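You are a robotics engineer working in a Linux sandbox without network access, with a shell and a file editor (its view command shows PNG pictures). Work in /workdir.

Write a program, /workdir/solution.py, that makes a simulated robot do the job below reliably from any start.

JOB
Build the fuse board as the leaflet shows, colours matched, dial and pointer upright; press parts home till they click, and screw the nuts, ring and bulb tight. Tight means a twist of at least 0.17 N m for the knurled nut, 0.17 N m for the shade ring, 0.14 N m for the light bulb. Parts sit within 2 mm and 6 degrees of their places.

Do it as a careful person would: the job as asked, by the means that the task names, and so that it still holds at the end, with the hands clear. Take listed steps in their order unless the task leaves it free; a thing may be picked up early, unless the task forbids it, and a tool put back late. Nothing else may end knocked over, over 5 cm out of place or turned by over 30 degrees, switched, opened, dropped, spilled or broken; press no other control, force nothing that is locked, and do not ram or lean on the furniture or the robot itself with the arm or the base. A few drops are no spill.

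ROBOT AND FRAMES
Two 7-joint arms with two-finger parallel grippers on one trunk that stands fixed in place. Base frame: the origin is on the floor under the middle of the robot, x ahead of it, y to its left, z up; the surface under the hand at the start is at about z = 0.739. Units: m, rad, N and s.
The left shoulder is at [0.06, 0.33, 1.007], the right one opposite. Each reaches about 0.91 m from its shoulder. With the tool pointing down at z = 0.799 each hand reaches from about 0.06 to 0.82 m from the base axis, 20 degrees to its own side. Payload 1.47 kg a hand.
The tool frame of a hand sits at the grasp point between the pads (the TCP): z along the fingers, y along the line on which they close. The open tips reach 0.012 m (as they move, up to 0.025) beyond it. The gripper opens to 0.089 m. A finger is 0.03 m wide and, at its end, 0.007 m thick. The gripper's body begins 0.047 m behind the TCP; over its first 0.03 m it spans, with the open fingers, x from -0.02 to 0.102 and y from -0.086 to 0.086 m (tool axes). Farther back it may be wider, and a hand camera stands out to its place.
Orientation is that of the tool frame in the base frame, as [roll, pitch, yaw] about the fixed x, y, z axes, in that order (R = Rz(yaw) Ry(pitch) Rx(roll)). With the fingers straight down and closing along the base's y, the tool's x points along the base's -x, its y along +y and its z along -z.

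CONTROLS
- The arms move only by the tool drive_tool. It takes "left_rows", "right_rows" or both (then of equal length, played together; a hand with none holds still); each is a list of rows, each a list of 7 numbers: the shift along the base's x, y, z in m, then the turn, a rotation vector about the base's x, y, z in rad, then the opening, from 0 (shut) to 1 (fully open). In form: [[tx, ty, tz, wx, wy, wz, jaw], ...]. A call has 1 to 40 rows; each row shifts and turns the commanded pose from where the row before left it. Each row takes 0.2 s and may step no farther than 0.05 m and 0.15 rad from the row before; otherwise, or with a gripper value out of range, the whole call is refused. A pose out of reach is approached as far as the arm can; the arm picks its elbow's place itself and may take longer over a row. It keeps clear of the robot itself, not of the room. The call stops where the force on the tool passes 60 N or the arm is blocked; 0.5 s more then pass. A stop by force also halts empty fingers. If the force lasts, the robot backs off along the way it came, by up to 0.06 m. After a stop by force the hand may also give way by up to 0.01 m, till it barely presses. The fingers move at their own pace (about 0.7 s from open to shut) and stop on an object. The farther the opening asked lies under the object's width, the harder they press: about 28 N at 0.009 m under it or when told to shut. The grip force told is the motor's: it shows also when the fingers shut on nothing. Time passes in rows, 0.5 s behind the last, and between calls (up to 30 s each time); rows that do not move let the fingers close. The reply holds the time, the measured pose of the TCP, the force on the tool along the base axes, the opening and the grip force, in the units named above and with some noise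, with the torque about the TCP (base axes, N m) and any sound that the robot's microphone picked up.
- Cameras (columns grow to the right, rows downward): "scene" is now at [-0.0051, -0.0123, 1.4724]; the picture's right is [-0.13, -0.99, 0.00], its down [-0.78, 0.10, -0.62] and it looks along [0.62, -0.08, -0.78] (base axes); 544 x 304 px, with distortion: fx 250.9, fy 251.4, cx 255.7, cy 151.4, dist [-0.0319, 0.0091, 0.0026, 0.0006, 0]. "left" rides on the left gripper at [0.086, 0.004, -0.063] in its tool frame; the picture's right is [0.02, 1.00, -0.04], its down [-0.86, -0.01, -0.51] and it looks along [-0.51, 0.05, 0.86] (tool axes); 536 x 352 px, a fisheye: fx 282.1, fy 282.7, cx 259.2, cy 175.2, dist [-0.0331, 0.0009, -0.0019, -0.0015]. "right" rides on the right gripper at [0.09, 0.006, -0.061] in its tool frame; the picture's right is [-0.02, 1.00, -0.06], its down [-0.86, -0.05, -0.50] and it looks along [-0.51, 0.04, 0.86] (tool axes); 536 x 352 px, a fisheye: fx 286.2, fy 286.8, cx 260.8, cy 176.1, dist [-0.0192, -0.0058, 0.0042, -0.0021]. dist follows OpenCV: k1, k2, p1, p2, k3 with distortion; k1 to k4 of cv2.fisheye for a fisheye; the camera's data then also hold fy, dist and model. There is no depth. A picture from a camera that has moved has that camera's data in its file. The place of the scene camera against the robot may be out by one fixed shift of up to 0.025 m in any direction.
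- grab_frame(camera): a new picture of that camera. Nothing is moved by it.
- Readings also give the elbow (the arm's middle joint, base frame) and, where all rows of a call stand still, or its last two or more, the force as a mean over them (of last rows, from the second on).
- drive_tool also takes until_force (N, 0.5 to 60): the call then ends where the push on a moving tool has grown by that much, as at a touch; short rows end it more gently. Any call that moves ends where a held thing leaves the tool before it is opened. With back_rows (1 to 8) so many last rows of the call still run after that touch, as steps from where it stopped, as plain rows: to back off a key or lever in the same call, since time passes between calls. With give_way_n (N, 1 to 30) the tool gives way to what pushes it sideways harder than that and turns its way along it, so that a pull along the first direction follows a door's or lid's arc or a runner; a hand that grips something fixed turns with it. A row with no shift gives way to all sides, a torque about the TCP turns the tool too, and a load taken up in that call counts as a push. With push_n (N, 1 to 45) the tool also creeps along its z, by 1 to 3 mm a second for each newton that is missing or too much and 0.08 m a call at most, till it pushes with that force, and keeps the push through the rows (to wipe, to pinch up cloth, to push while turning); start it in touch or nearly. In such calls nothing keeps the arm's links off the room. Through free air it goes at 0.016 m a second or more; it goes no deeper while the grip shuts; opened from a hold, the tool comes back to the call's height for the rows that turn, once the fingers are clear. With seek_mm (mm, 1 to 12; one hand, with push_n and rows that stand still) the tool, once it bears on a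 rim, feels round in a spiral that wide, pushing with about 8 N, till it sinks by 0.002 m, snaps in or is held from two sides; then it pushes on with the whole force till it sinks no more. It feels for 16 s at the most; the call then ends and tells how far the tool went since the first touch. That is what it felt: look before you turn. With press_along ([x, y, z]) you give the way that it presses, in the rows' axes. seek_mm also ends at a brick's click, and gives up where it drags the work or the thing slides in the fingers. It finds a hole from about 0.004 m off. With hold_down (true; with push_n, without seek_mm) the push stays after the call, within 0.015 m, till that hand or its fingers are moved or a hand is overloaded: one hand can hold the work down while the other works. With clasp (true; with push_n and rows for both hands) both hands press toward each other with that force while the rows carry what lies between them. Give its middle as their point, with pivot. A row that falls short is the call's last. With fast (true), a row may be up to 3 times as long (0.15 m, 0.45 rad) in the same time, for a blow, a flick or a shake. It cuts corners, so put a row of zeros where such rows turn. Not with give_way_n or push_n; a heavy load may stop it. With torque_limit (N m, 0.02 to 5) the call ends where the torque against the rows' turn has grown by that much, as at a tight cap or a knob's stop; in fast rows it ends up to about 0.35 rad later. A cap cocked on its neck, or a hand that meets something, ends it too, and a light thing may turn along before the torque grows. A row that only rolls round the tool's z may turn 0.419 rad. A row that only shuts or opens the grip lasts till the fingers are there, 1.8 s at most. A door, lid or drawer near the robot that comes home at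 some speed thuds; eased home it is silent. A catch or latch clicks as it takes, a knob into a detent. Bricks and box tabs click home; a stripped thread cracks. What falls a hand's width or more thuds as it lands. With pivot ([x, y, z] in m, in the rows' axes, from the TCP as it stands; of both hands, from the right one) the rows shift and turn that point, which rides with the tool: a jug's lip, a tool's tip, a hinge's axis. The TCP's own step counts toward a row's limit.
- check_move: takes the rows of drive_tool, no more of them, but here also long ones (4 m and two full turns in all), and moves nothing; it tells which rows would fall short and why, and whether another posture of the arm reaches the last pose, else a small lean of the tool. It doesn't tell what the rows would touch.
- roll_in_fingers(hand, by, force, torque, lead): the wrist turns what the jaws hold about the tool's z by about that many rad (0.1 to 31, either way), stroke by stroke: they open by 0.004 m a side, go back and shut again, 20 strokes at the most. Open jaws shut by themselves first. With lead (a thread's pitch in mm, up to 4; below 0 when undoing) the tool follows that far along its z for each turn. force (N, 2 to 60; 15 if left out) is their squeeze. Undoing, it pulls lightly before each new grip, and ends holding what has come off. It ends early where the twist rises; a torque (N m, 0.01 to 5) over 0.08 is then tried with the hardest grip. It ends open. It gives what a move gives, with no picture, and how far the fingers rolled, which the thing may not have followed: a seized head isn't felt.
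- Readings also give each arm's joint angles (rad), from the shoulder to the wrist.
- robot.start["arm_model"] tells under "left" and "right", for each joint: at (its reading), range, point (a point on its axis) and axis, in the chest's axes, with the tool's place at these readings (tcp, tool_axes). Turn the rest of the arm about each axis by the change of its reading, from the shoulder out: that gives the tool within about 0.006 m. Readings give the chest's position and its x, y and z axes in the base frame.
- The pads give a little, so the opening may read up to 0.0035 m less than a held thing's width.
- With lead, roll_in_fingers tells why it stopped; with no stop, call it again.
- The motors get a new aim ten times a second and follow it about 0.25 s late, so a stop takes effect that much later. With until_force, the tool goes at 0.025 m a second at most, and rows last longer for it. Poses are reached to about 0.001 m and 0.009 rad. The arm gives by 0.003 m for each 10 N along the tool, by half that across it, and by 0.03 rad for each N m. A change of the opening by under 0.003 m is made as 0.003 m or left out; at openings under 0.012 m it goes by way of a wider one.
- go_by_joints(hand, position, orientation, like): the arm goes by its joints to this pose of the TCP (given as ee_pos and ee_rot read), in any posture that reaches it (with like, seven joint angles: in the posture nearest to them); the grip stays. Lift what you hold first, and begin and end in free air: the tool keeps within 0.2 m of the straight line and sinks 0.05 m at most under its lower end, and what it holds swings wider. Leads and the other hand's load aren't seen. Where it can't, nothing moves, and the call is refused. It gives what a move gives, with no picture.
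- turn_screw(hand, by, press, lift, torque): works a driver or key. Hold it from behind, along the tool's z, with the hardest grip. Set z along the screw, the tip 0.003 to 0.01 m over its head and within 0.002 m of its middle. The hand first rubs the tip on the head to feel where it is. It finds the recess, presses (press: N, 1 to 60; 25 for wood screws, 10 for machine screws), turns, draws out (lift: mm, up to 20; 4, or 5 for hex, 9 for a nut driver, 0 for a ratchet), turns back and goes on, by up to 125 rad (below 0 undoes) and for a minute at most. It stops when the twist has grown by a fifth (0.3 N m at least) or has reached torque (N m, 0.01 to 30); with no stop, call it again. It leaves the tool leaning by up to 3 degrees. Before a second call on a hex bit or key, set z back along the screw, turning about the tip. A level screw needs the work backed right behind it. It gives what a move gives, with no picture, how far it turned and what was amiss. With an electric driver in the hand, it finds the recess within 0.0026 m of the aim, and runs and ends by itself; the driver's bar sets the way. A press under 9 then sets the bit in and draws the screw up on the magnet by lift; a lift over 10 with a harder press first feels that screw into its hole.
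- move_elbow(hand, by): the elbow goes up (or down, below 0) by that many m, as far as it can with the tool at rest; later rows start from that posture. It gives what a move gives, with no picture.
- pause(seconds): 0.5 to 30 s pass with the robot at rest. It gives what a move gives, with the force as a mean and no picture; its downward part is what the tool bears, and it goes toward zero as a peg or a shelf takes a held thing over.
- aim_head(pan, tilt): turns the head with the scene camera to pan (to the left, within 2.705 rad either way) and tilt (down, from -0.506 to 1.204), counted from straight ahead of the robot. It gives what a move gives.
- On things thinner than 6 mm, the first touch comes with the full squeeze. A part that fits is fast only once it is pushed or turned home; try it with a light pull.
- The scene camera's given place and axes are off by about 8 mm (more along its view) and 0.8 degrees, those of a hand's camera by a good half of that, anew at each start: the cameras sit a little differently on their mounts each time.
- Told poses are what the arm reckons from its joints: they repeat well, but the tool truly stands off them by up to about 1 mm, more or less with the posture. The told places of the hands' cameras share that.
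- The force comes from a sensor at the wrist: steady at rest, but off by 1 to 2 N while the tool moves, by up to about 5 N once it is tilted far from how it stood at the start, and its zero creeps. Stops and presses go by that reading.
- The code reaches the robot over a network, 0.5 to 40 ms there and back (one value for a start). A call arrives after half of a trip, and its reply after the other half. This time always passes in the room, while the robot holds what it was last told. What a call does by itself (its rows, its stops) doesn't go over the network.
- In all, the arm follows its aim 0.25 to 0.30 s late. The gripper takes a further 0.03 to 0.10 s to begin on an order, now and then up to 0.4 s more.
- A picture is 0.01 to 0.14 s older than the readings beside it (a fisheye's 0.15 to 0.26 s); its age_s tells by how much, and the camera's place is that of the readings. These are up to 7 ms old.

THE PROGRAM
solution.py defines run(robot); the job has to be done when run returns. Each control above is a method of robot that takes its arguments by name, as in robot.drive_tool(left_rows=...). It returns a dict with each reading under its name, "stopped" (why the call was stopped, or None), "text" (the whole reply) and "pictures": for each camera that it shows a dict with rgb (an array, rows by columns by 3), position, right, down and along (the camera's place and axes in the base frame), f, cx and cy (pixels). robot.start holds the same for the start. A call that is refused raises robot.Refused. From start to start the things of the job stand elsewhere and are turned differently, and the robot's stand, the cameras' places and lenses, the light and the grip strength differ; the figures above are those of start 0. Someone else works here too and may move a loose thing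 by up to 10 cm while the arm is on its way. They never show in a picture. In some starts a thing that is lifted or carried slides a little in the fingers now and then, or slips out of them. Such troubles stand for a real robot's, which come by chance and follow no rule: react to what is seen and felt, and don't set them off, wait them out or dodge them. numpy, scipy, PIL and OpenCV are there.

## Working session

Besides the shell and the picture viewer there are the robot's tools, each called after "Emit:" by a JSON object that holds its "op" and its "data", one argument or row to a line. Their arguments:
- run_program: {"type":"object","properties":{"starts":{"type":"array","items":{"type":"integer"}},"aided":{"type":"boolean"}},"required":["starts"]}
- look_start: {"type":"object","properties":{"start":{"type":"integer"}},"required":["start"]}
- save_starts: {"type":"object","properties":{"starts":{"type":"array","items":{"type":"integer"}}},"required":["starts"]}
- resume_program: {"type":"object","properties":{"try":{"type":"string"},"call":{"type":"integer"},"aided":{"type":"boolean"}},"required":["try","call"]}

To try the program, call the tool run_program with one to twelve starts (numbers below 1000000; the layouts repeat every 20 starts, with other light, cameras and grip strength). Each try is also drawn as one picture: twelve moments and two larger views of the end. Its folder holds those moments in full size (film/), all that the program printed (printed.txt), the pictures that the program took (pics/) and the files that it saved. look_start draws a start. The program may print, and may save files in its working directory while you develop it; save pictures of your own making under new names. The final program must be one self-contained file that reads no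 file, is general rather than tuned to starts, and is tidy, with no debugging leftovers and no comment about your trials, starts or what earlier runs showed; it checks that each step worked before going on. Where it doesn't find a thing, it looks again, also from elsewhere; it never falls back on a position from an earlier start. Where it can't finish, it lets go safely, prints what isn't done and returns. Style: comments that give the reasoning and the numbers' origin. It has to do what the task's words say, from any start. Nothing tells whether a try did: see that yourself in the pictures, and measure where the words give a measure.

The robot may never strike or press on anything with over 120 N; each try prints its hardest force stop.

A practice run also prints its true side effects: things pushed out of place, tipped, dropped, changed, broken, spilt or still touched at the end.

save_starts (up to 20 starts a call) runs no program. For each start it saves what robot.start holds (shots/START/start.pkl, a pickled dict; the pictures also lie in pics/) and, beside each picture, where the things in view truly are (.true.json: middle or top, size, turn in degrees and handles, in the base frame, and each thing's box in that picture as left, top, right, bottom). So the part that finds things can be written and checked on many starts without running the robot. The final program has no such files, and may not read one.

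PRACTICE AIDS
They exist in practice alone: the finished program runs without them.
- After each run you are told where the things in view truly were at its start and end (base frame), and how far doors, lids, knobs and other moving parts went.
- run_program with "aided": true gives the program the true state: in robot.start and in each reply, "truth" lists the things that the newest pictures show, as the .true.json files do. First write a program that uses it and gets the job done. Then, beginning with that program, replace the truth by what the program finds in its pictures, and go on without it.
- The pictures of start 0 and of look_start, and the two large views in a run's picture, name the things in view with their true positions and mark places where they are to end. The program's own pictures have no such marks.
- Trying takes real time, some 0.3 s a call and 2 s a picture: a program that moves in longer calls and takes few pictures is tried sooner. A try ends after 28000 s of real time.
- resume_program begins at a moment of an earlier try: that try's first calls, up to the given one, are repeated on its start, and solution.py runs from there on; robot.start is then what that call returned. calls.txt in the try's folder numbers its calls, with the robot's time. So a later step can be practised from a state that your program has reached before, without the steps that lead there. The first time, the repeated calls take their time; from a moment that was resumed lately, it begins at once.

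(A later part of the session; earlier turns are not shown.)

View /workdir/v/a.png

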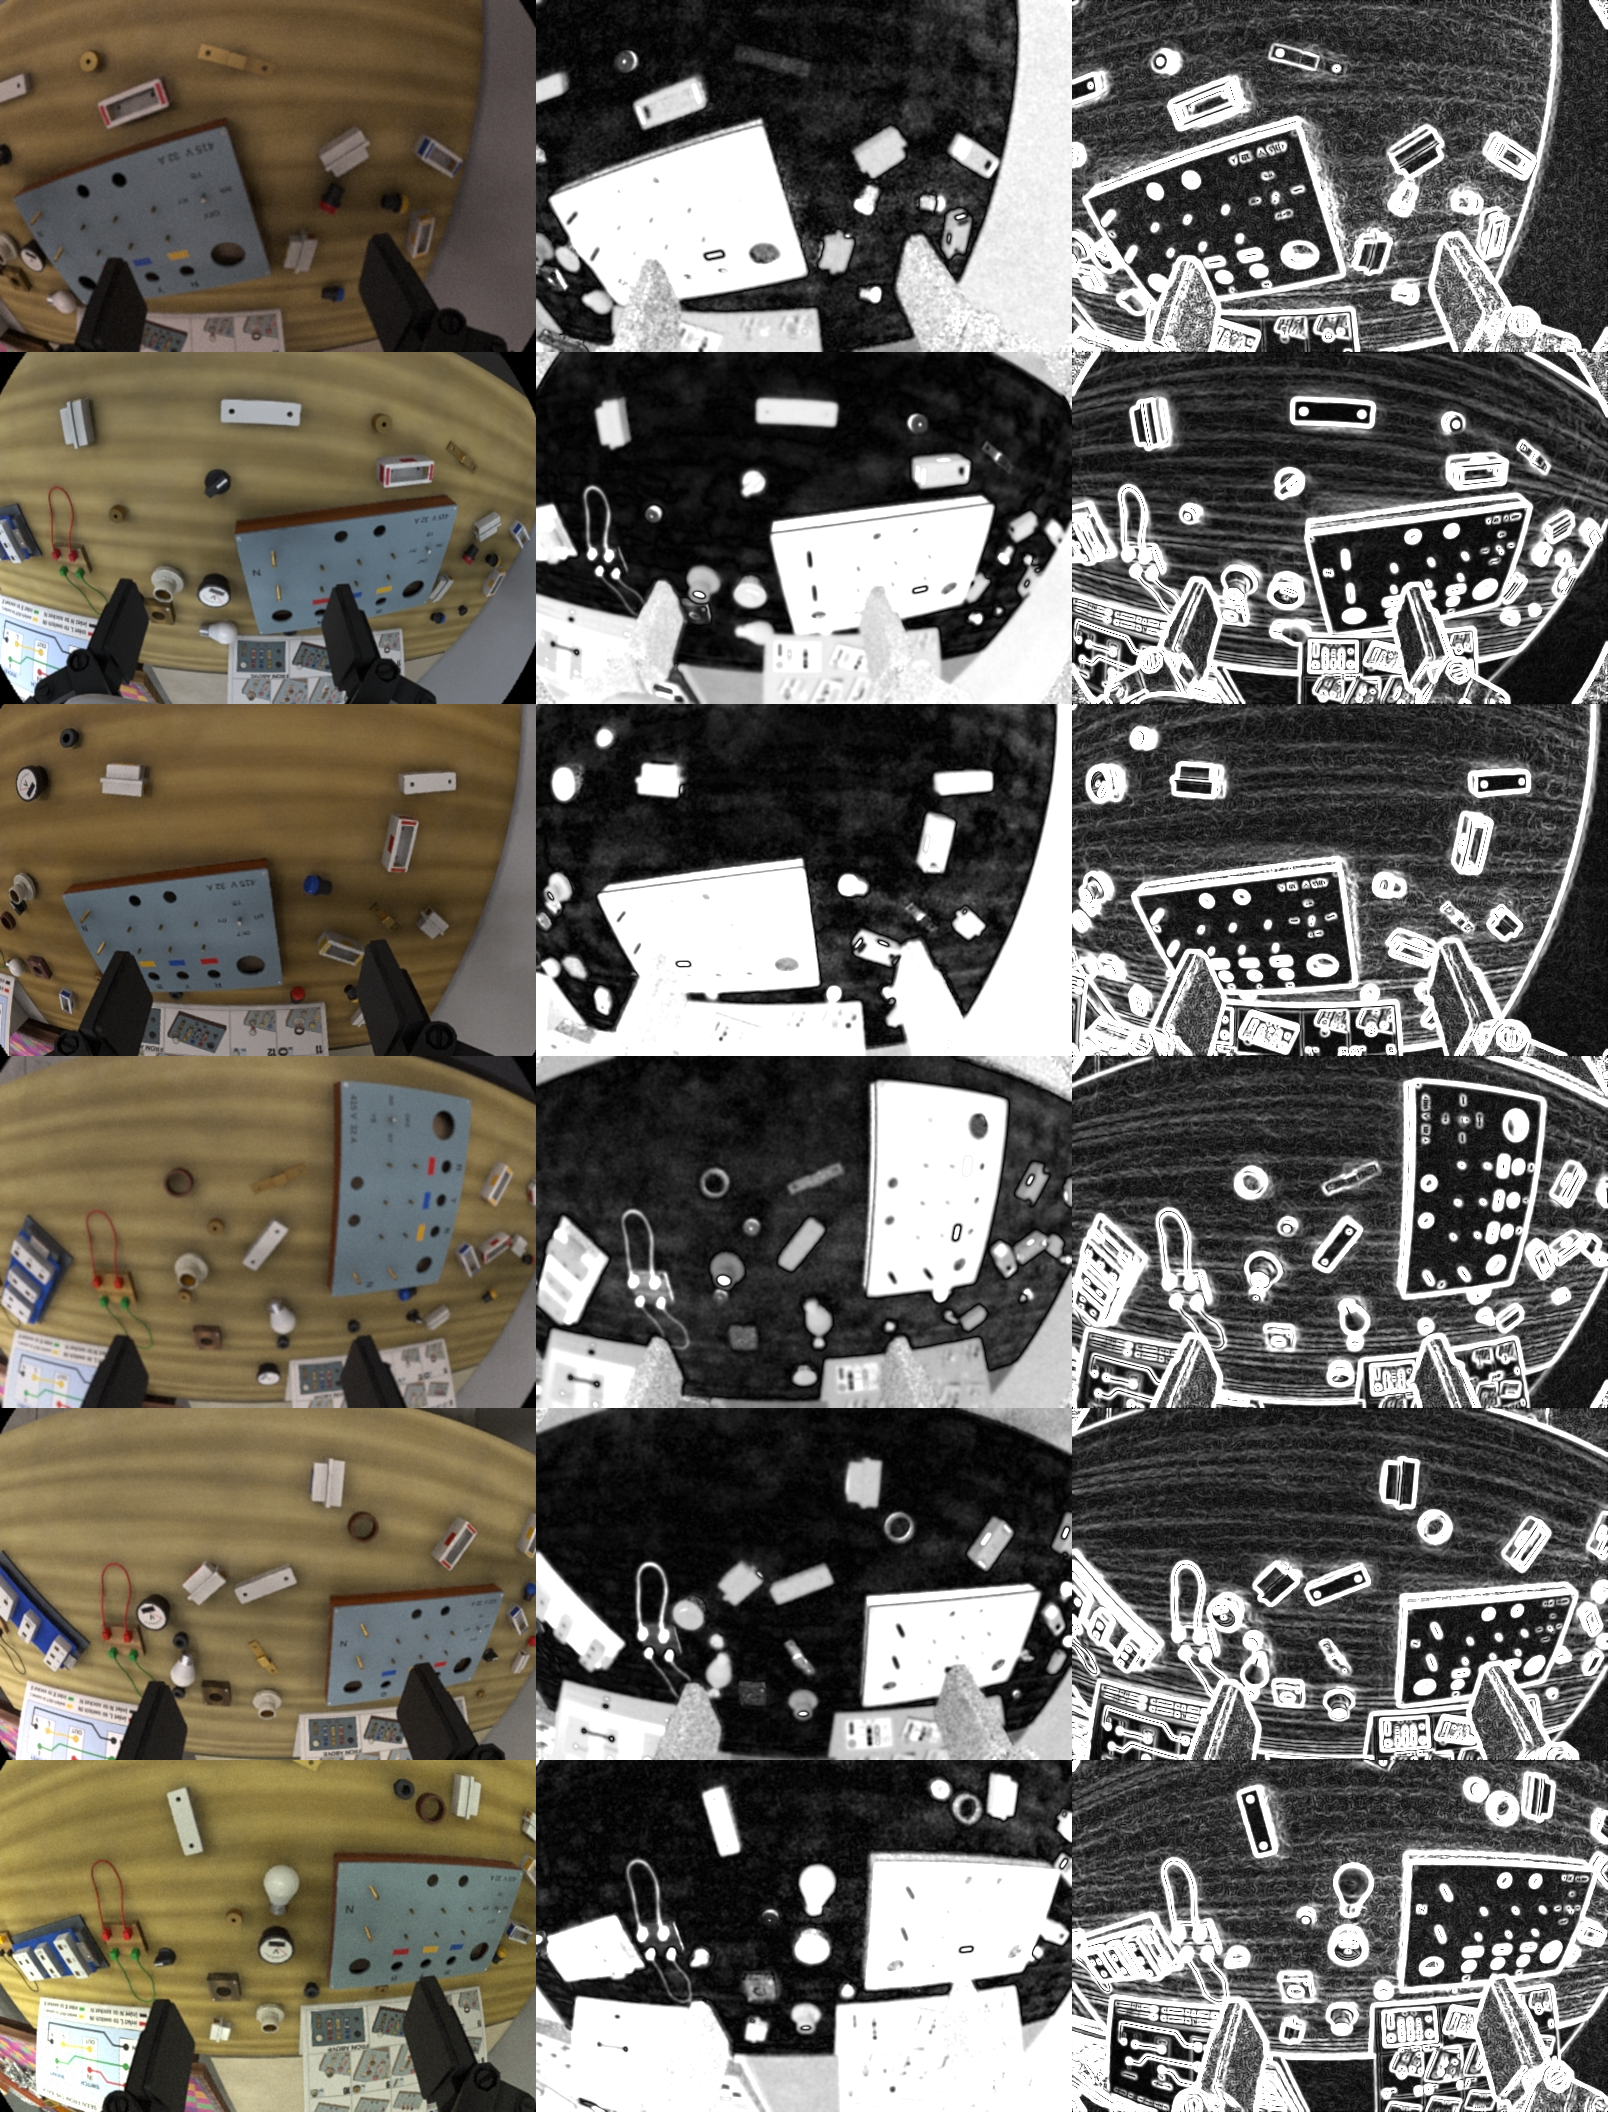

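```bash
cd /workdir; ls; ls src dev runs; cat src/a_head.py src/b_shapes.py
```

```text
dev
pics
runs
shots
solution.py
src
start0
t.py
v
dev:
base.py
ed.py
load.py
measure.py
show.py

runs:
002_start0
003_start0
005_start33
005_start5

src:
a_head.py
b_shapes.py
c_view.py
d_kin.py
"""Builds the fuse board from the loose parts on the bench.

Lengths are metres, except in the drawings of the parts: those are millimetres of a kit whose
board is 330 mm long. A kit differs from it by one common factor, which is measured on the board.
"""
import itertools

import cv2
import numpy as np
from scipy import ndimage
from scipy.spatial.transform import Rotation

cv2.setNumThreads(1)

MM = 0.001
DEG = np.pi / 180
X, Y, Z = np.eye(3)


class Trouble(Exception):
    """A step did not work out; the caller looks again and retries."""


# ---------------------------------------------------------------------------------------------
# Poses are 4 x 4 matrices.

def unit(v):
    return v / (np.linalg.norm(v, axis=-1, keepdims=True) + 1e-12)


def dot(a, b):
    return np.einsum('...i,...i->...', a, b)


def cross(a, b):
    return a[..., [1, 2, 0]] * b[..., [2, 0, 1]] - a[..., [2, 0, 1]] * b[..., [1, 2, 0]]


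def wrap(angle):
    return (angle + np.pi) % (2 * np.pi) - np.pi


def pose(at=(0, 0, 0), axes=np.eye(3)):
    T = np.eye(4)
    T[:3, :3], T[:3, 3] = axes, at
    return T


def turn(vector):
    return pose(axes=cv2.Rodrigues(np.array(vector, float))[0])


def turn_of(T):
    return Rotation.from_matrix(T[:3, :3]).as_rotvec()


def inverse(T):
    return pose(-T[:3, :3].T @ T[:3, 3], T[:3, :3].T)


def apply(T, points):
    return np.asarray(points) @ T[:3, :3].T + T[:3, 3]


def nudged(T, shift=(0, 0, 0), spin=(0, 0, 0)):
    """T shifted along, and turned in place about, the outer frame's axes."""
    return pose(T[:3, 3] + shift, turn(spin)[:3, :3] @ T[:3, :3])


def distance(A, B):
    return np.linalg.norm(A[:3, 3] - B[:3, 3])


def angle_between(a, b):
    return np.arccos(np.clip(dot(unit(a), unit(b)), -1, 1))


def swing(a, b):
    """The shortest turn that takes direction a to direction b."""
    return unit(cross(a, b)) * angle_between(a, b)


def circle(n):
    a = np.arange(n) * 2 * np.pi / n
    return np.stack([np.cos(a), np.sin(a), 0 * a], 1)


def spread(a, b, step):
    """The middles of equal pieces of the line from a to b, each at most one step long."""
    a, b = np.array(a, float), np.array(b, float)
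    n = max(1, int(np.ceil(np.linalg.norm(b - a) / step)))
    return a + np.multiply.outer((np.arange(n) + 0.5) / n, b - a)


# ---------------------------------------------------------------------------------------------
# Drawings of the parts, measured in close-up pictures. z is up as the part sits on the board,
# y points to the board's top edge, and the origin is in the middle of the underside.

WHITE, BLACK, BRASS, BROWN, STEEL, TINT, PANEL, ANY = range(8)


class Shape:
    """A union of convex pieces, with samples of its edges (to fit) and skin (to compare colours).

    An edge sample is: point, tangent, the normals of both faces, radius of its rounding, length,
    weight when it is no outline, piece. A skin sample is: point, normal, area, paint, piece.
    """

    def __init__(self, step=2.5):
        self.step, self.edges, self.skin, self.hulls, self.corners = step, [], [], [], []

    def _add(self, table, points, *columns):
        columns = [np.broadcast_to(c, (len(points), np.shape(c)[-1] if np.ndim(c) else 1))
                   for c in (*columns, len(self.hulls) - 1)]
        table.append(np.hstack([points, *columns]))

    def _line(self, a, b, n1, n2, radius, weight):
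        points = spread(a, b, self.step)
        length = np.linalg.norm(b - a) / len(points)
        self._add(self.edges, points, unit(b - a), n1, n2, radius, length, weight)

    def _rim(self, middle, r, n1, n2, weight):
        out = circle(max(10, int(2 * np.pi * r / self.step)))
        self._add(self.edges, middle + r * out, cross(Z, out), n1[0] * out + n1[1] * Z,
                  n2[0] * out + n2[1] * Z, 0, 2 * np.pi * r / len(out), weight)

    def _face(self, middle, u, v, normal, paint):
        step = 1.4 * self.step
        points = (middle + spread(-u, u, step)[:, None] + spread(-v, v, step)).reshape(-1, 3)
        self._add(self.skin, points, normal, 4 * np.linalg.norm(cross(u, v)) / len(points), paint)

    def _paint(self, inside, paint):
        for samples in self.skin:
            samples[inside(samples[:, :3]), 7] = paint

    def box(self, width, length, z0, z1, paint, radius=0.0, y=0.0):
        middle, half = np.array([0, y, (z0 + z1) / 2]), np.array([width, length, z1 - z0]) / 2
        normals = np.vstack([np.eye(3), -np.eye(3)])
        self.hulls.append(np.c_[normals, normals @ middle + np.r_[half, half]])
        self.corners.append(middle + half * list(itertools.product((-1, 1), repeat=3)))
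        for a, b, c in ((X, Y, Z), (Y, Z, X), (Z, X, Y)):
            for s in (-1, 1):
                self._face(middle + s * a * half, b * half, c * half, s * a, paint)
                for t in (-1, 1):
                    at, way = middle + (s * b + t * c) * (half - radius), a * (half - radius)
                    self._line(at - way, at + way, s * b, t * c, radius, 0)
        return self

    def turned(self, profile, paint, at=(0, 0), marks=()):
        """A convex body of revolution from (radius, z) pairs; marks are rims that always show."""
        at, out = np.array([*at, 0.0]), circle(16)
        p = np.array([(0, profile[0][1]), *profile, (0, profile[-1][1])], float)
        normals = unit(np.diff(p, axis=0))[:, ::-1] * (1, -1)
        planes = [np.c_[n[0] * out + n[1] * Z, np.full(16, n @ q)] for n, q in zip(normals, p)]
        self.hulls.append(np.unique(np.vstack(planes).round(6), axis=0))
        self.hulls[-1][:, 3] += self.hulls[-1][:, :3] @ at
        self.corners.append(np.vstack([at + r * circle(24) + z * Z for r, z in profile]))
        for i, (r, z) in enumerate(profile):
            self._rim(at + z * Z, r, normals[i], normals[i + 1], i in marks)
        for a, b, n in zip(p, p[1:], normals):
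            rings = spread(a, b, self.step)
            length, way = np.linalg.norm(b - a) / len(rings), unit(b - a)
            for r, z in rings:
                out = circle(max(4, int(np.pi * r / self.step)))
                self._add(self.skin, at + r * out + z * Z, n[0] * out + n[1] * Z,
                          2 * np.pi * r * length / len(out), paint)
                if n[0] > 0.01:
                    out, sides = circle(72)[::2], n[0] * circle(72)[1::2] + n[1] * Z
                    self._add(self.edges, at + r * out + z * Z, way[0] * out + way[1] * Z,
                              sides, np.roll(sides, 1, 0), 0, length, 0)
        return self

    def label(self, middle, size, normal, paint):
        """A painted rectangle on the last piece."""
        middle, half = np.array(middle, float), np.array(size) / 2
        u, v = np.diag(half)[half > 0]
        self.skin = [s[(np.abs(s[:, :3] - middle) > half + 0.5).any(1)] for s in self.skin]
        self._face(middle, u, v, normal, paint)
        for a, b in ((u, v), (-u, v), (v, u), (-v, u)):
            self._line(middle + a - b, middle + a + b, normal, normal, 0, 1)
        return self

    def hole(self, middle, r, facing=1, weight=1, paint=ANY):
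        """The mouth of a bore along z in the last piece; with no weight only its near rim counts."""
        middle = np.array(middle, float)
        self._paint(lambda p: np.linalg.norm((p - middle) * (1, 1, 50), axis=1) < r, paint)
        self._rim(middle, r, (0, facing), (0, facing) if weight else (-0.95, 0.3 * facing), weight)
        return self

    def scaled(self, factor):
        """A copy in metres, ready for use."""
        new, k = Shape(), factor * MM
        new.edges, new.skin = np.vstack(self.edges), np.vstack(self.skin)
        new.edges[:, [0, 1, 2, 12, 13]] *= k
        new.skin[:, [0, 1, 2, 6]] *= k, k, k, k * k
        new.hulls = np.vstack(self.hulls) * (1, 1, 1, k)
        new.first_plane = np.cumsum([0] + [len(h) for h in self.hulls[:-1]])
        new.corners = [c * k for c in self.corners]
        new.outer = np.vstack(new.corners)
        new.middle = new.outer[:, 2].max() / 2 * Z
        new.radius = np.linalg.norm(new.outer - new.middle, axis=1).max()
        return new

    def hides(self, points, eye, piece=None):
        """Which points have a piece, other than their own, between them and the eye."""
        normals, offsets = self.hulls[:, :3].astype('f4'), self.hulls[:, 3].astype('f4') - 0.25 * MM
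        here = normals @ points.T.astype('f4') - offsets[:, None]
        slope = (normals @ eye.astype('f4') - offsets)[:, None] - here + 1e-12
        meet = -here / slope
        enter = np.maximum.reduceat(np.where(slope < 0, meet, 0), self.first_plane)
        leave = np.minimum.reduceat(np.where(slope > 0, meet, 1), self.first_plane)
        hit = enter < leave
        if piece is not None:
            hit[piece.astype(int), np.arange(len(points))] = False
        return hit.any(0)

    def edges_seen(self, eye):
        """Points, tangents and lengths of the outlines and painted edges that the eye sees."""
        e = self.edges
        sight = eye - e[:, :3]
        d1, d2 = dot(sight, e[:, 6:9]), dot(sight, e[:, 9:12])
        keep = (d1 * d2 < 0) | ((d1 > 0) & (e[:, 14] > 0))
        e, d1, d2 = e[keep], np.abs(d1[keep, None]), np.abs(d2[keep, None])
        points = e[:, :3] + e[:, 12:13] * unit(e[:, 6:9] * d2 + e[:, 9:12] * d1)
        free = ~self.hides(points, eye, e[:, 15])
        self.last = np.flatnonzero(keep)[free]  # DEV
        return points[free], e[free, 3:6], e[free, 13]

    def skin_seen(self, eye):
        """Points, apparent areas and paints of the skin that the eye sees."""
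        facing = dot(unit(eye - self.skin[:, :3]), self.skin[:, 3:6])
        s, facing = self.skin[facing > 0.2], facing[facing > 0.2]
        free = ~self.hides(s[:, :3], eye, s[:, 8])
        return s[free, :3], s[free, 6] * facing[free], s[free, 7].astype(int)


# Places on the board's panel.
BOARD_SIZE, PANEL_TOP = (330, 220), 40
WAYS = (-55, 0, 55)
LAMP_Y, PATCH_Y, FUSE_Y = 68, 37, -18
METER_AT, KNOB_AT, HOLDER_AT, NEUTRAL_AT = (-118, 55), (-118, -40), (120, 62), (120, -44)
BUSHES_AT = ((-28, -86), (28, -86))
STUDS_AT = ((120, -12), (120, -76))


def draw_board():
    def peg(at, r, top, paint):
        s.turned([(r, PANEL_TOP), (r, top - 1.5), (r - 1, top)], paint, at)

    s = Shape(4).box(*BOARD_SIZE, PANEL_TOP - 4.5, PANEL_TOP, PANEL)
    holes = [(METER_AT, 23), (HOLDER_AT, 17.5), *[(at, 9.7) for at in BUSHES_AT]]
    for at, r in holes + [((x, LAMP_Y), 10.9) for x in WAYS]:
        s.hole((*at, PANEL_TOP), r, weight=0)
    s.step = 2.5
    for x in WAYS:
        s.label((x, PATCH_Y, PANEL_TOP), (28, 12, 0), Z, TINT)
    for x, y in itertools.product(WAYS, (-22, 22)):
        peg((x, FUSE_Y + y), 2.4, 50, BRASS)
    for at in STUDS_AT:
        peg(at, 2.85, 69, BRASS)
    peg(KNOB_AT, 3, 51.5, STEEL)
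    s.step = 12
    return s.box(*BOARD_SIZE, 0, PANEL_TOP - 4.5, ANY)


def draw_bush():
    s = Shape().turned([(8.4, 0), (9.4, 1), (9.4, 11)], BLACK)
    return s.turned([(13.3, 11.5), (13.3, 20), (12, 21.4)], BLACK).hole((0, 0, 21.4), 6.2, weight=0)


def draw_lamp():
    s = Shape().turned([(9.5, 0), (10.5, 1.3), (10.5, 21)], BLACK)
    s.turned([(14.5, 21), (14.5, 25.5)], BLACK)
    return s.turned([(13, 25.5), (12.9, 32.5), (11.9, 35.8), (9.6, 37.6)], TINT, marks=[0])


def draw_knob():
    s = Shape().turned([(17, 0), (17, 3.3), (15.2, 5)], BLACK)
    s.box(11, 34, 5, 22, BLACK, 1.6, y=2)
    return s.label((0, 10, 22), (3, 15.5, 0), Z, WHITE)


def draw_meter():
    s = Shape().turned([(21.2, 0), (22.5, 1.3), (22.5, 20)], BLACK)
    s.turned([(27, 20), (27, 32), (25.8, 33.2)], BLACK).hole((0, 0, 33.2), 23.3, paint=WHITE)
    return s.label((0, -13, 33.2), (23, 9, 0), Z, BLACK)


def draw_base():
    s = Shape().box(32, 78, 0, 28.2, WHITE, 2.3)
    s.label((0, 0, 28.2), (19.6, 59.6, 0), Z, ANY)
    for side in (-1, 1):
        s.label((0, 34.2 * side, 28.2), (24, 5.8, 0), Z, TINT)
        s.label((0, 39 * side, 18), (24, 0, 12), side * Y, TINT)
        s.label((16 * side, 0, 18), (0, 25, 12), side * X, TINT)
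    return s


def draw_carrier():
    s = Shape().box(18, 57, 0, 16, WHITE, 0.6)
    for side in (-1, 1):
        s.label((0, 28.5 * side, 8), (11, 0, 12.5), side * Y, BRASS)
    s.box(26, 63, 16, 21, WHITE, 1).box(18.4, 50, 21, 39, WHITE, 2.6)
    return s.label((0, 0, 39), (10, 35, 0), Z, TINT)


def draw_block():
    s = Shape().box(26, 88, 0, 18, WHITE, 1)
    for y in (-32, 32):
        s.hole((0, y, 18), 3.3).hole((0, y, 0), 3.3, -1)
    return s


def draw_link():
    s = Shape()
    for side in (-1, 1):
        s.box(16, 32, 0, 2.6, BRASS, y=26 * side)
        s.hole((0, 32 * side, 2.6), 3.3).hole((0, 32 * side, 0), 3.3, -1)
        s.box(16, 2, 0, 10, BRASS, y=9 * side)
    return s.box(16, 20, 10, 11.8, BRASS)


def draw_nut():
    s = Shape(2).turned([(7.9, 0), (7.9, 4)], BRASS).hole((0, 0, 0), 3.1, -1)
    return s.turned([(12.2, 4), (12.3, 16.8), (11.7, 17.7)], BRASS).hole((0, 0, 17.7), 3.1)


def draw_holder():
    s = Shape().turned([(17, 0), (17, 9)], WHITE).turned([(27, 9), (27, 17.2), (26.3, 18)], WHITE)
    return s.turned([(16.1, 18), (16, 47)], WHITE).hole((0, 0, 47), 13.7)


def draw_ring():
    s = Shape(2).turned([(21.2, 0), (21.3, 15.6)], BROWN)
    return s.hole((0, 0, 15.6), 16.7).hole((0, 0, 0), 16.7, -1)


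def draw_bulb():
    globe = [(22.6 * np.cos(a), 51 + 22.6 * np.sin(a)) for a in np.arange(-20, 90, 14) * DEG]
    s = Shape().turned([(9.2, 0), (12.7, 2.4), (12.7, 19)], STEEL)
    return s.turned([(13, 19), (14.3, 25)], WHITE).turned([(14.3, 25), *globe], WHITE)
```

```bash
cd /workdir; cat src/c_view.py src/d_kin.py; cat dev/load.py dev/ed.py dev/show.py
```

```text
# ---------------------------------------------------------------------------------------------
# Pictures, and fitting a drawing to them.

FULL_GAP = 0.089


def fingertip(gap):
    """How far the tips reach beyond the TCP: they ride on 55 mm links, 12 mm open, 25 mm at most."""
    return np.sqrt(0.055 ** 2 - (gap / 2 - 0.009) ** 2) - 0.030


def sample(image, pixels):
    """Bilinear values at an array of (column, row); zero outside the picture."""
    flat = pixels.reshape(-1, 2).astype('f4')
    grid = np.zeros((len(flat) // 256 + 1, 256, 2), 'f4')
    grid.reshape(-1, 2)[:len(flat)] = flat
    values = cv2.remap(image, grid, None, cv2.INTER_LINEAR).reshape(-1, *image.shape[2:])
    return values[:len(flat)].reshape(pixels.shape[:-1] + image.shape[2:])


class View:
    """One picture with its camera's pose and lens."""

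    def __init__(self, data, name):
        self.name, self.rgb = name, data['rgb']
        axes = np.array([data['right'], data['down'], data['along']]).T
        self.told = pose(data['position'], Rotation.from_matrix(axes).as_matrix())
        self.pose = self.told
        self.focal = np.array([data['f'], data.get('fy', data['f'])])
        self.centre = np.array([data['cx'], data['cy']])
        self.fisheye = data.get('model') == 'fisheye'
        self.dist = np.array(data.get('dist', np.zeros(5)), float)
        self.valid = np.zeros(self.rgb.shape[:2], 'u1')
        self.valid[3:-3, 3:-3] = 255
        if self.fisheye:
            # The corners lie outside the lens's circle and are black.
            labels = cv2.connectedComponents((self.rgb.max(2) < 9).astype('u1'))[1]
            corners = np.isin(labels, labels[[0, 0, -1, -1], [0, -1, 0, -1]]) & (labels > 0)
            rows, columns = np.indices(labels.shape)
            corners &= np.hypot(columns - self.centre[0], rows - self.centre[1]) > 0.85 * data['f']
            self.valid[cv2.dilate(corners.astype('u1'), np.ones((13, 13))) > 0] = 0

    @property
    def eye(self):
        return self.pose[:3, 3]

    def project(self, points):
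        return self.through_lens((np.asarray(points) - self.eye) @ self.pose[:3, :3])

    def through_lens(self, p):
        k = self.dist
        if self.fisheye:
            r = np.hypot(p[..., 0], p[..., 1]) + 1e-12
            t = np.arctan2(r, p[..., 2])
            s = np.minimum(t * t, 1.5)
            gain = t * (1 + s * (k[0] + s * (k[1] + s * (k[2] + s * k[3])))) / r
            return p[..., :2] * gain[..., None] * self.focal + self.centre
        x, y = np.moveaxis(p[..., :2] / np.maximum(p[..., 2:], MM), -1, 0)
        s = x * x + y * y
        gain = 1 + s * (k[0] + s * (k[1] + s * k[4])) * (s < 3) + 2 * (k[2] * y + k[3] * x)
        return np.stack([x * gain + k[3] * s, y * gain + k[2] * s], -1) * self.focal + self.centre

    def shows(self, pixels):
        return sample(self.valid, pixels) == 255

    def cover(self, image, corners, value, margin):
        """Paints the picture of the convex body with these corners, wider by margin pixels."""
        between = (corners[:, None] + corners[::1 + len(corners) // 9]).reshape(-1, 3) / 2
        pixels = self.project(np.vstack([corners, between])).clip(-3000, 3000)
        outline = cv2.convexHull(pixels.round().astype('i4'))
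        cv2.fillConvexPoly(image, outline, value)
        if margin:
            cv2.polylines(image, [outline], True, value, 2 * margin)

    def mask_fingers(self, tool, gap, margin):
        # Sections of a finger: distance from its tip, inner and outer face, half width (mm).
        sections = ((0, 0, 7, 15), (40, 0, 17, 15), (42, 2, 24, 16), (75, -3, 42, 20))
        for side, pair in itertools.product((-1, 1), (sections[:2], sections[2:])):
            corners = [(s * half * MM, side * (gap / 2 + y * MM), fingertip(gap) - back * MM)
                       for back, *faces, half in pair for y in faces for s in (-1, 1)]
            self.cover(self.valid, apply(tool, corners), 0, margin)

    def outline(self, shape, T, others=()):
        """The visible edge samples: points in the shape's frame, pixels, normals, lengths."""
        points, tangents, lengths = shape.edges_seen(apply(inverse(T), self.eye))
        world = apply(T, points)
        pixels = self.project(world)
        way = self.project(world + lengths[:, None] * tangents @ T[:3, :3].T) - pixels
        keep = self.shows(pixels) & ~self.hidden(world, others)
        self.last = shape.last[keep]  # DEV
        return (points[keep], pixels[keep], unit(way[keep])[:, ::-1] * (1, -1),
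                np.linalg.norm(way[keep], axis=1))

    def hidden(self, points, others):
        hit = np.zeros(len(points), bool)
        for shape, T in others:
            local, eye = apply(inverse(T), points), apply(inverse(T), self.eye)
            miss = np.linalg.norm(cross(unit(eye - local), shape.middle - local), axis=1)
            near = miss < shape.radius
            if near.any():
                hit[near] |= shape.hides(local[near], eye)
        return hit

    def nearest_edges(self, pixels, normals, reach):
        """How far along each normal the likeliest edge lies (pixels), and how plain it is (0..1)."""
        steps = np.arange(-np.ceil(reach) - 2, np.ceil(reach) + 2.1, 0.5)
        line = pixels[:, None] + steps[:, None] * normals[:, None]
        aside = normals[:, None, ::-1] * (1, -1)
        colour = sample(self.rgb, np.array([line - aside, line, line + aside])).mean(0, dtype='f4')
        rise = np.linalg.norm(colour[:, 4:] + colour[:, 3:-1] - colour[:, 1:-3] - colour[:, :-4], axis=2)
        before, here, after = rise[:, :-2], rise[:, 1:-1], rise[:, 2:]
        steps, rows = steps[3:-3], np.arange(len(pixels))
        merit = np.sqrt(here) * (here > before) * (here >= after) * np.exp(-(steps / reach) ** 2)
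        best = merit.argmax(1)
        a, b, c = before[rows, best], here[rows, best], after[rows, best]
        offset = steps[best] + 0.25 * (c - a) / np.maximum(2 * b - a - c, 1e-3)
        return offset.clip(-reach - 1, reach + 1), (merit[rows, best] > 0) * b ** 2 / (b ** 2 + 25 ** 2)

    def edge_equations(self, shape, T, reach, others=()):
        """For each matched edge sample: its place, d(pixel)/d(place), its miss and its weight."""
        points, pixels, normals, lengths = self.outline(shape, T, others)
        world = apply(T, points)
        miss, plain = self.nearest_edges(pixels, normals, reach)
        slope = dot(self.project(world[:, None] + 1e-5 * np.eye(3)) - pixels[:, None], normals[:, None])
        weight = plain * np.minimum(lengths, 4) / (1 + (miss / (0.4 * reach)) ** 2) ** 2
        return world, slope / 1e-5, miss, weight


def solve(rows, misses, weights, prior):
    """Weighted least squares, with a pull of each unknown towards zero."""
    A, b, w = np.vstack(rows), np.concatenate(misses), np.concatenate(weights)
    return np.linalg.solve((A.T * w) @ A + np.diag(prior), (A.T * w) @ b)


FLAT = np.eye(6)[[0, 1, 5]]
UPRIGHT = np.eye(6)[[0, 1, 2, 5]]
FREE = np.eye(6)


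def fit(shape, T, views, freedom=FLAT, reaches=(6, 4, 3, 2, 2), others=()):
    """Moves the shape, along the given rows of (shift, spin), till its edges lie on the pictures'."""
    for reach in reaches:
        middle = apply(T, shape.middle)
        world, slope, miss, weight = zip(*[v.edge_equations(shape, T, reach, others) for v in views])
        rows = [np.c_[s, cross(p - middle, s)] @ freedom.T for p, s in zip(world, slope)]
        # The weak pull keeps still what the pictures can't tell, such as a round part's spin.
        step = solve(rows, miss, weight, freedom ** 2 @ np.repeat([1e5, 100], 3)) @ freedom
        T = pose(middle + step[:3]) @ turn(step[3:]) @ pose(-middle) @ T
    return T


def calibrate(drawing, T, scale, views, errors, reaches):
    """Fits the board's pose and size together with each camera's error on its mount."""
    names = list(errors)
    for reach in reaches:
        shape, rows, misses, weights = drawing.scaled(scale), [], [], []
        for view in views:
            view.pose = view.told @ errors[view.name]
            world, slope, miss, weight = view.edge_equations(shape, T, reach)
            arm, axes = world - T[:3, 3], view.pose[:3, :3]
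            mounts = np.zeros((len(world), len(names), 6))
            mounts[:, names.index(view.name)] = -np.c_[slope @ axes, cross(world - view.eye, slope) @ axes]
            rows.append(np.c_[slope, cross(arm, slope)[:, 2], dot(arm, slope),
                              mounts.reshape(len(world), 6 * len(names))])
            misses.append(miss)
            weights.append(weight)
        # The mounts are told to about 5 mm and half a degree.
        rows.append(np.eye(5 + 6 * len(names))[5:])
        misses.append(-np.concatenate([np.r_[E[:3, 3], turn_of(E)] for E in errors.values()]))
        weights.append(np.tile(np.repeat([5 * MM, 0.5 * DEG], 3), len(names)) ** -2.0 * 5 * reach ** 2)
        step = solve(rows, misses, weights, np.full(5 + 6 * len(names), 100.0))
        T, scale = nudged(T, step[:3], step[3] * Z), scale * (1 + step[4])
        for name, s in zip(names, step[5:].reshape(-1, 6)):
            errors[name] = errors[name] @ pose(s[:3]) @ turn(s[3:])
    for view in views:
        view.pose = view.told @ errors[view.name]
    return T, scale


# ---------------------------------------------------------------------------------------------
# The arms' geometry. The link lengths are those of robot.start["arm_model"] with all joints at
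# zero; the left arm counts every other joint the opposite way.

SHOULDER = {'left': np.array([0.06, 0.33, 1.0069]), 'right': np.array([0.06, -0.33, 1.0069])}
JOINT_SIGN = {'left': np.array([-1, 1, -1, 1, -1, 1, -1]), 'right': np.ones(7)}
JOINT_LOW = np.array([-3.054, -2.024, -3.054, -0.052, -3.054, -1.658, -3.054])
JOINT_HIGH = np.array([3.054, 2.059, 3.054, 3.159, 3.054, 3.106, 3.054])
UPPER_ARM, FOREARM = np.array([0.0525, 0, 0.293]), np.array([-0.0775, 0, 0.3425])
WRIST_TO_TCP = np.array([-0.076, 0, 0.2469])
LONGEST_STRETCH = 0.646     # shoulder to wrist; 0.649 is dead straight


def hinge(axis, angles):
    """A stack of turns about y (axis 1) or z (axis 2)."""
    i, j = (axis + 1) % 3, (axis + 2) % 3
    T = np.tile(np.eye(4), (len(angles), 1, 1))
    T[:, i, i] = T[:, j, j] = np.cos(angles)
    T[:, j, i], T[:, i, j] = np.sin(angles), -np.sin(angles)
    return T


def link_frames(side, joints):
    """Frames of the elbow, the wrist and the tool for each row of joint angles."""
    q = (np.atleast_2d(joints) * JOINT_SIGN[side]).T
    elbow = (pose(SHOULDER[side]) @ hinge(2, q[0]) @ hinge(1, q[1]) @ hinge(2, q[2])
             @ pose(UPPER_ARM) @ hinge(1, q[3]))
    wrist = elbow @ pose(FOREARM) @ hinge(2, q[4]) @ hinge(1, q[5])
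    return elbow, wrist, wrist @ pose(WRIST_TO_TCP) @ hinge(2, q[6] + np.pi)


def joint_angles(side, tools, swivel=0.0, bend=1):
    """Joint angles (NaN if there are none) for a stack of tool poses.

    swivel leans the elbow out of the upright plane, towards the right; bend is the sign of the
    sixth joint. The wrist sits beside the tool's axis, in one plane with it and the forearm, so
    its place is found by a few rounds of substitution.
    """
    a, b = np.linalg.norm(UPPER_ARM), np.linalg.norm(FOREARM)
    kink_a, kink_b = np.arcsin(UPPER_ARM[0] / a), np.arcsin(-FOREARM[0] / b)
    along = tools[:, :3, 2]
    flange = tools[:, :3, 3] - WRIST_TO_TCP[2] * along - SHOULDER[side]
    wrist = flange
    for _ in range(8):
        span, line, before = np.linalg.norm(wrist, axis=1, keepdims=True), unit(wrist), wrist
        left = unit(cross(Z, line))
        up = cross(line, left) * np.cos(swivel) - left * np.sin(swivel)
        at_wrist = np.arccos(np.clip((b * b + span ** 2 - a * a) / (2 * b * span), -1, 1))
        fore = line * np.cos(at_wrist + kink_b) - up * np.sin(at_wrist + kink_b)
        inward = -bend * unit(fore - along * dot(fore, along)[:, None])
        wrist = flange - WRIST_TO_TCP[0] * inward
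    at_shoulder = np.arccos(np.clip((a * a + span ** 2 - b * b) / (2 * a * span), -1, 1))
    upper = line * np.cos(at_shoulder + kink_a) + up * np.sin(at_shoulder + kink_a)
    elbow_axis, wrist_axis = cross(up, line), cross(along, inward)
    shoulder_axis = unit(cross(Z, upper))
    shoulder_axis *= np.where(dot(shoulder_axis, elbow_axis) < 0, -1, 1)[:, None]

    def about(axis, u, v):
        return np.arctan2(dot(cross(u, v), axis), dot(u, v))

    q = np.stack([about(Z, Y, shoulder_axis), about(shoulder_axis, Z, upper),
                  about(upper, shoulder_axis, elbow_axis),
                  (at_wrist + at_shoulder)[:, 0] + kink_a + kink_b,
                  about(fore, elbow_axis, wrist_axis), about(wrist_axis, fore, along),
                  about(along, inward, -tools[:, :3, 0])], 1)
    good = ((span[:, 0] < LONGEST_STRETCH) & (np.linalg.norm(wrist - before, axis=1) < MM)
            & (q > JOINT_LOW + 0.1).all(1) & (q < JOINT_HIGH - 0.1).all(1))
    return np.where(good[:, None], q * JOINT_SIGN[side], np.nan)
import os
os.environ['OPENBLAS_NUM_THREADS']='1'
import glob,pickle,sys,time,json
for _f in sorted(glob.glob('/workdir/src/[a-y]_*.py')): exec(compile(open(_f).read(),_f,'exec'))
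np.set_printoptions(precision=4,suppress=True,linewidth=160)
def overlay(view,items,k=3,crop=None,size=None,mask=False):
    im=view.rgb[...,::-1].copy(); im=(255*(im/255)**.75).astype('u1')
    if mask: im[view.valid==0,2]=120
    x0=y0=0
    if crop is not None:
        c=view.project(crop[0]); h=int(crop[1]*view.focal[0]/np.linalg.norm(crop[0]-view.eye))+2
        x0,y0=int(c[0])-h,int(c[1])-h; k=size/(2*h)
        im=cv2.warpAffine(im,np.array([[1,0,-x0],[0,1,-y0]],float),(2*h,2*h)); im=cv2.resize(im,(size,size),interpolation=cv2.INTER_CUBIC)
    else: im=cv2.resize(im,None,fx=k,fy=k,interpolation=cv2.INTER_CUBIC)
    for sh,T in items:
        for p in view.outline(sh,T)[1]:
            x,y=((p-(x0,y0)+.5)*k-.5).round().astype(int); cv2.circle(im,(int(x),int(y)),1 if k>2.5 else 0,(0,255,0),-1)
    return im[::-1,::-1].copy() if view.fisheye else im
def sheet(ims,cols,out='/workdir/v/a.png'):
    h=max(i.shape[0] for i in ims); w=max(i.shape[1] for i in ims)
    M=np.zeros((-(-len(ims)//cols)*h,cols*w,3),np.uint8)
    for k,i in enumerate(ims): M[k//cols*h:k//cols*h+i.shape[0],k%cols*w:k%cols*w+i.shape[1]]=i if i.ndim==3 else i[...,None]
    cv2.imwrite(out,M)
def toolpose(rep,n): return pose(rep[n+'_ee_pos'],Rotation.from_euler('xyz',rep[n+'_ee_rot']).as_matrix())
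def sub(f,*pairs):
    f='/workdir/'+f; s=open(f).read()
    for a,b in zip(pairs[::2],pairs[1::2]):
        assert s.count(a)==1,(s.count(a),a)
        s=s.replace(a,b)
    open(f,'w').write(s)
def between(f,a,b,new):
    f='/workdir/'+f; s=open(f).read(); assert s.count(a)==1,(s.count(a),a); i=s.index(a); j=s.index(b,i+1) if b else len(s)
    open(f,'w').write(s[:i]+new+s[j:])
import sys,cv2,numpy as np
# show.py out scale cols flip files...
out,sc,cols,flip=sys.argv[1],float(sys.argv[2]),int(sys.argv[3]),int(sys.argv[4])
ims=[]
for f in sys.argv[5:]:
    i=cv2.imread(f)
    if flip: i=i[::-1,::-1]
    i=cv2.resize(i,None,fx=sc,fy=sc,interpolation=cv2.INTER_CUBIC if sc>1 else cv2.INTER_AREA)
    cv2.putText(i,f.split('/')[-1][:-4],(3,12),0,0.4,(0,255,255),1); ims.append(i)
h=max(i.shape[0] for i in ims); w=max(i.shape[1] for i in ims)
rows=-(-len(ims)//cols); M=np.zeros((rows*h,cols*w,3),np.uint8)
for k,i in enumerate(ims): M[k//cols*h:k//cols*h+i.shape[0],k%cols*w:k%cols*w+i.shape[1]]=i
cv2.imwrite(out,M)
```

Emit:
{"op": "look_start", "data": {
  "start": 0
}}

```text
clock: 0.0
left_ee_pos: [0.4595, 0.0559, 1.0194]
left_ee_rot: [3.14, 0.0, -3.14]
left_ft_force: [0.0, 0.0, 0.0]
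left_torque: [0.0, 0.0, 0.0]
left_finger_gap: 0.0889
left_grasp_force: 0.0
left_joint angles: [0.426, 0.023, 0.176, 1.864, -0.005, 1.257, -2.536]
left_elbow: [0.109, 0.297, 1.2989]
right_ee_pos: [0.4542, -0.4458, 1.0906]
right_ee_rot: [3.141, 0.0, -3.142]
right_ft_force: [0.0, 0.0, 0.0]
right_torque: [0.0, 0.0, 0.0]
right_finger_gap: 0.0889
right_grasp_force: 0.0
right_joint angles: [-1.248, -0.349, 0.794, 1.918, 0.248, 1.477, 2.634]
right_elbow: [0.075, -0.2559, 1.295]
chest position: [-0.0001, 0.0001, 1.0069]
chest axes: [[1.0, -0.0004, 0.0], [0.0004, 1.0, 0.0], [0.0, 0.0, 1.0]]
head pan, tilt: [-0.127, 0.897]
pictures: runs/006_start0/pics/000_scene.png, runs/006_start0/pics/000_right.png, runs/006_start0/pics/000_left.png
```

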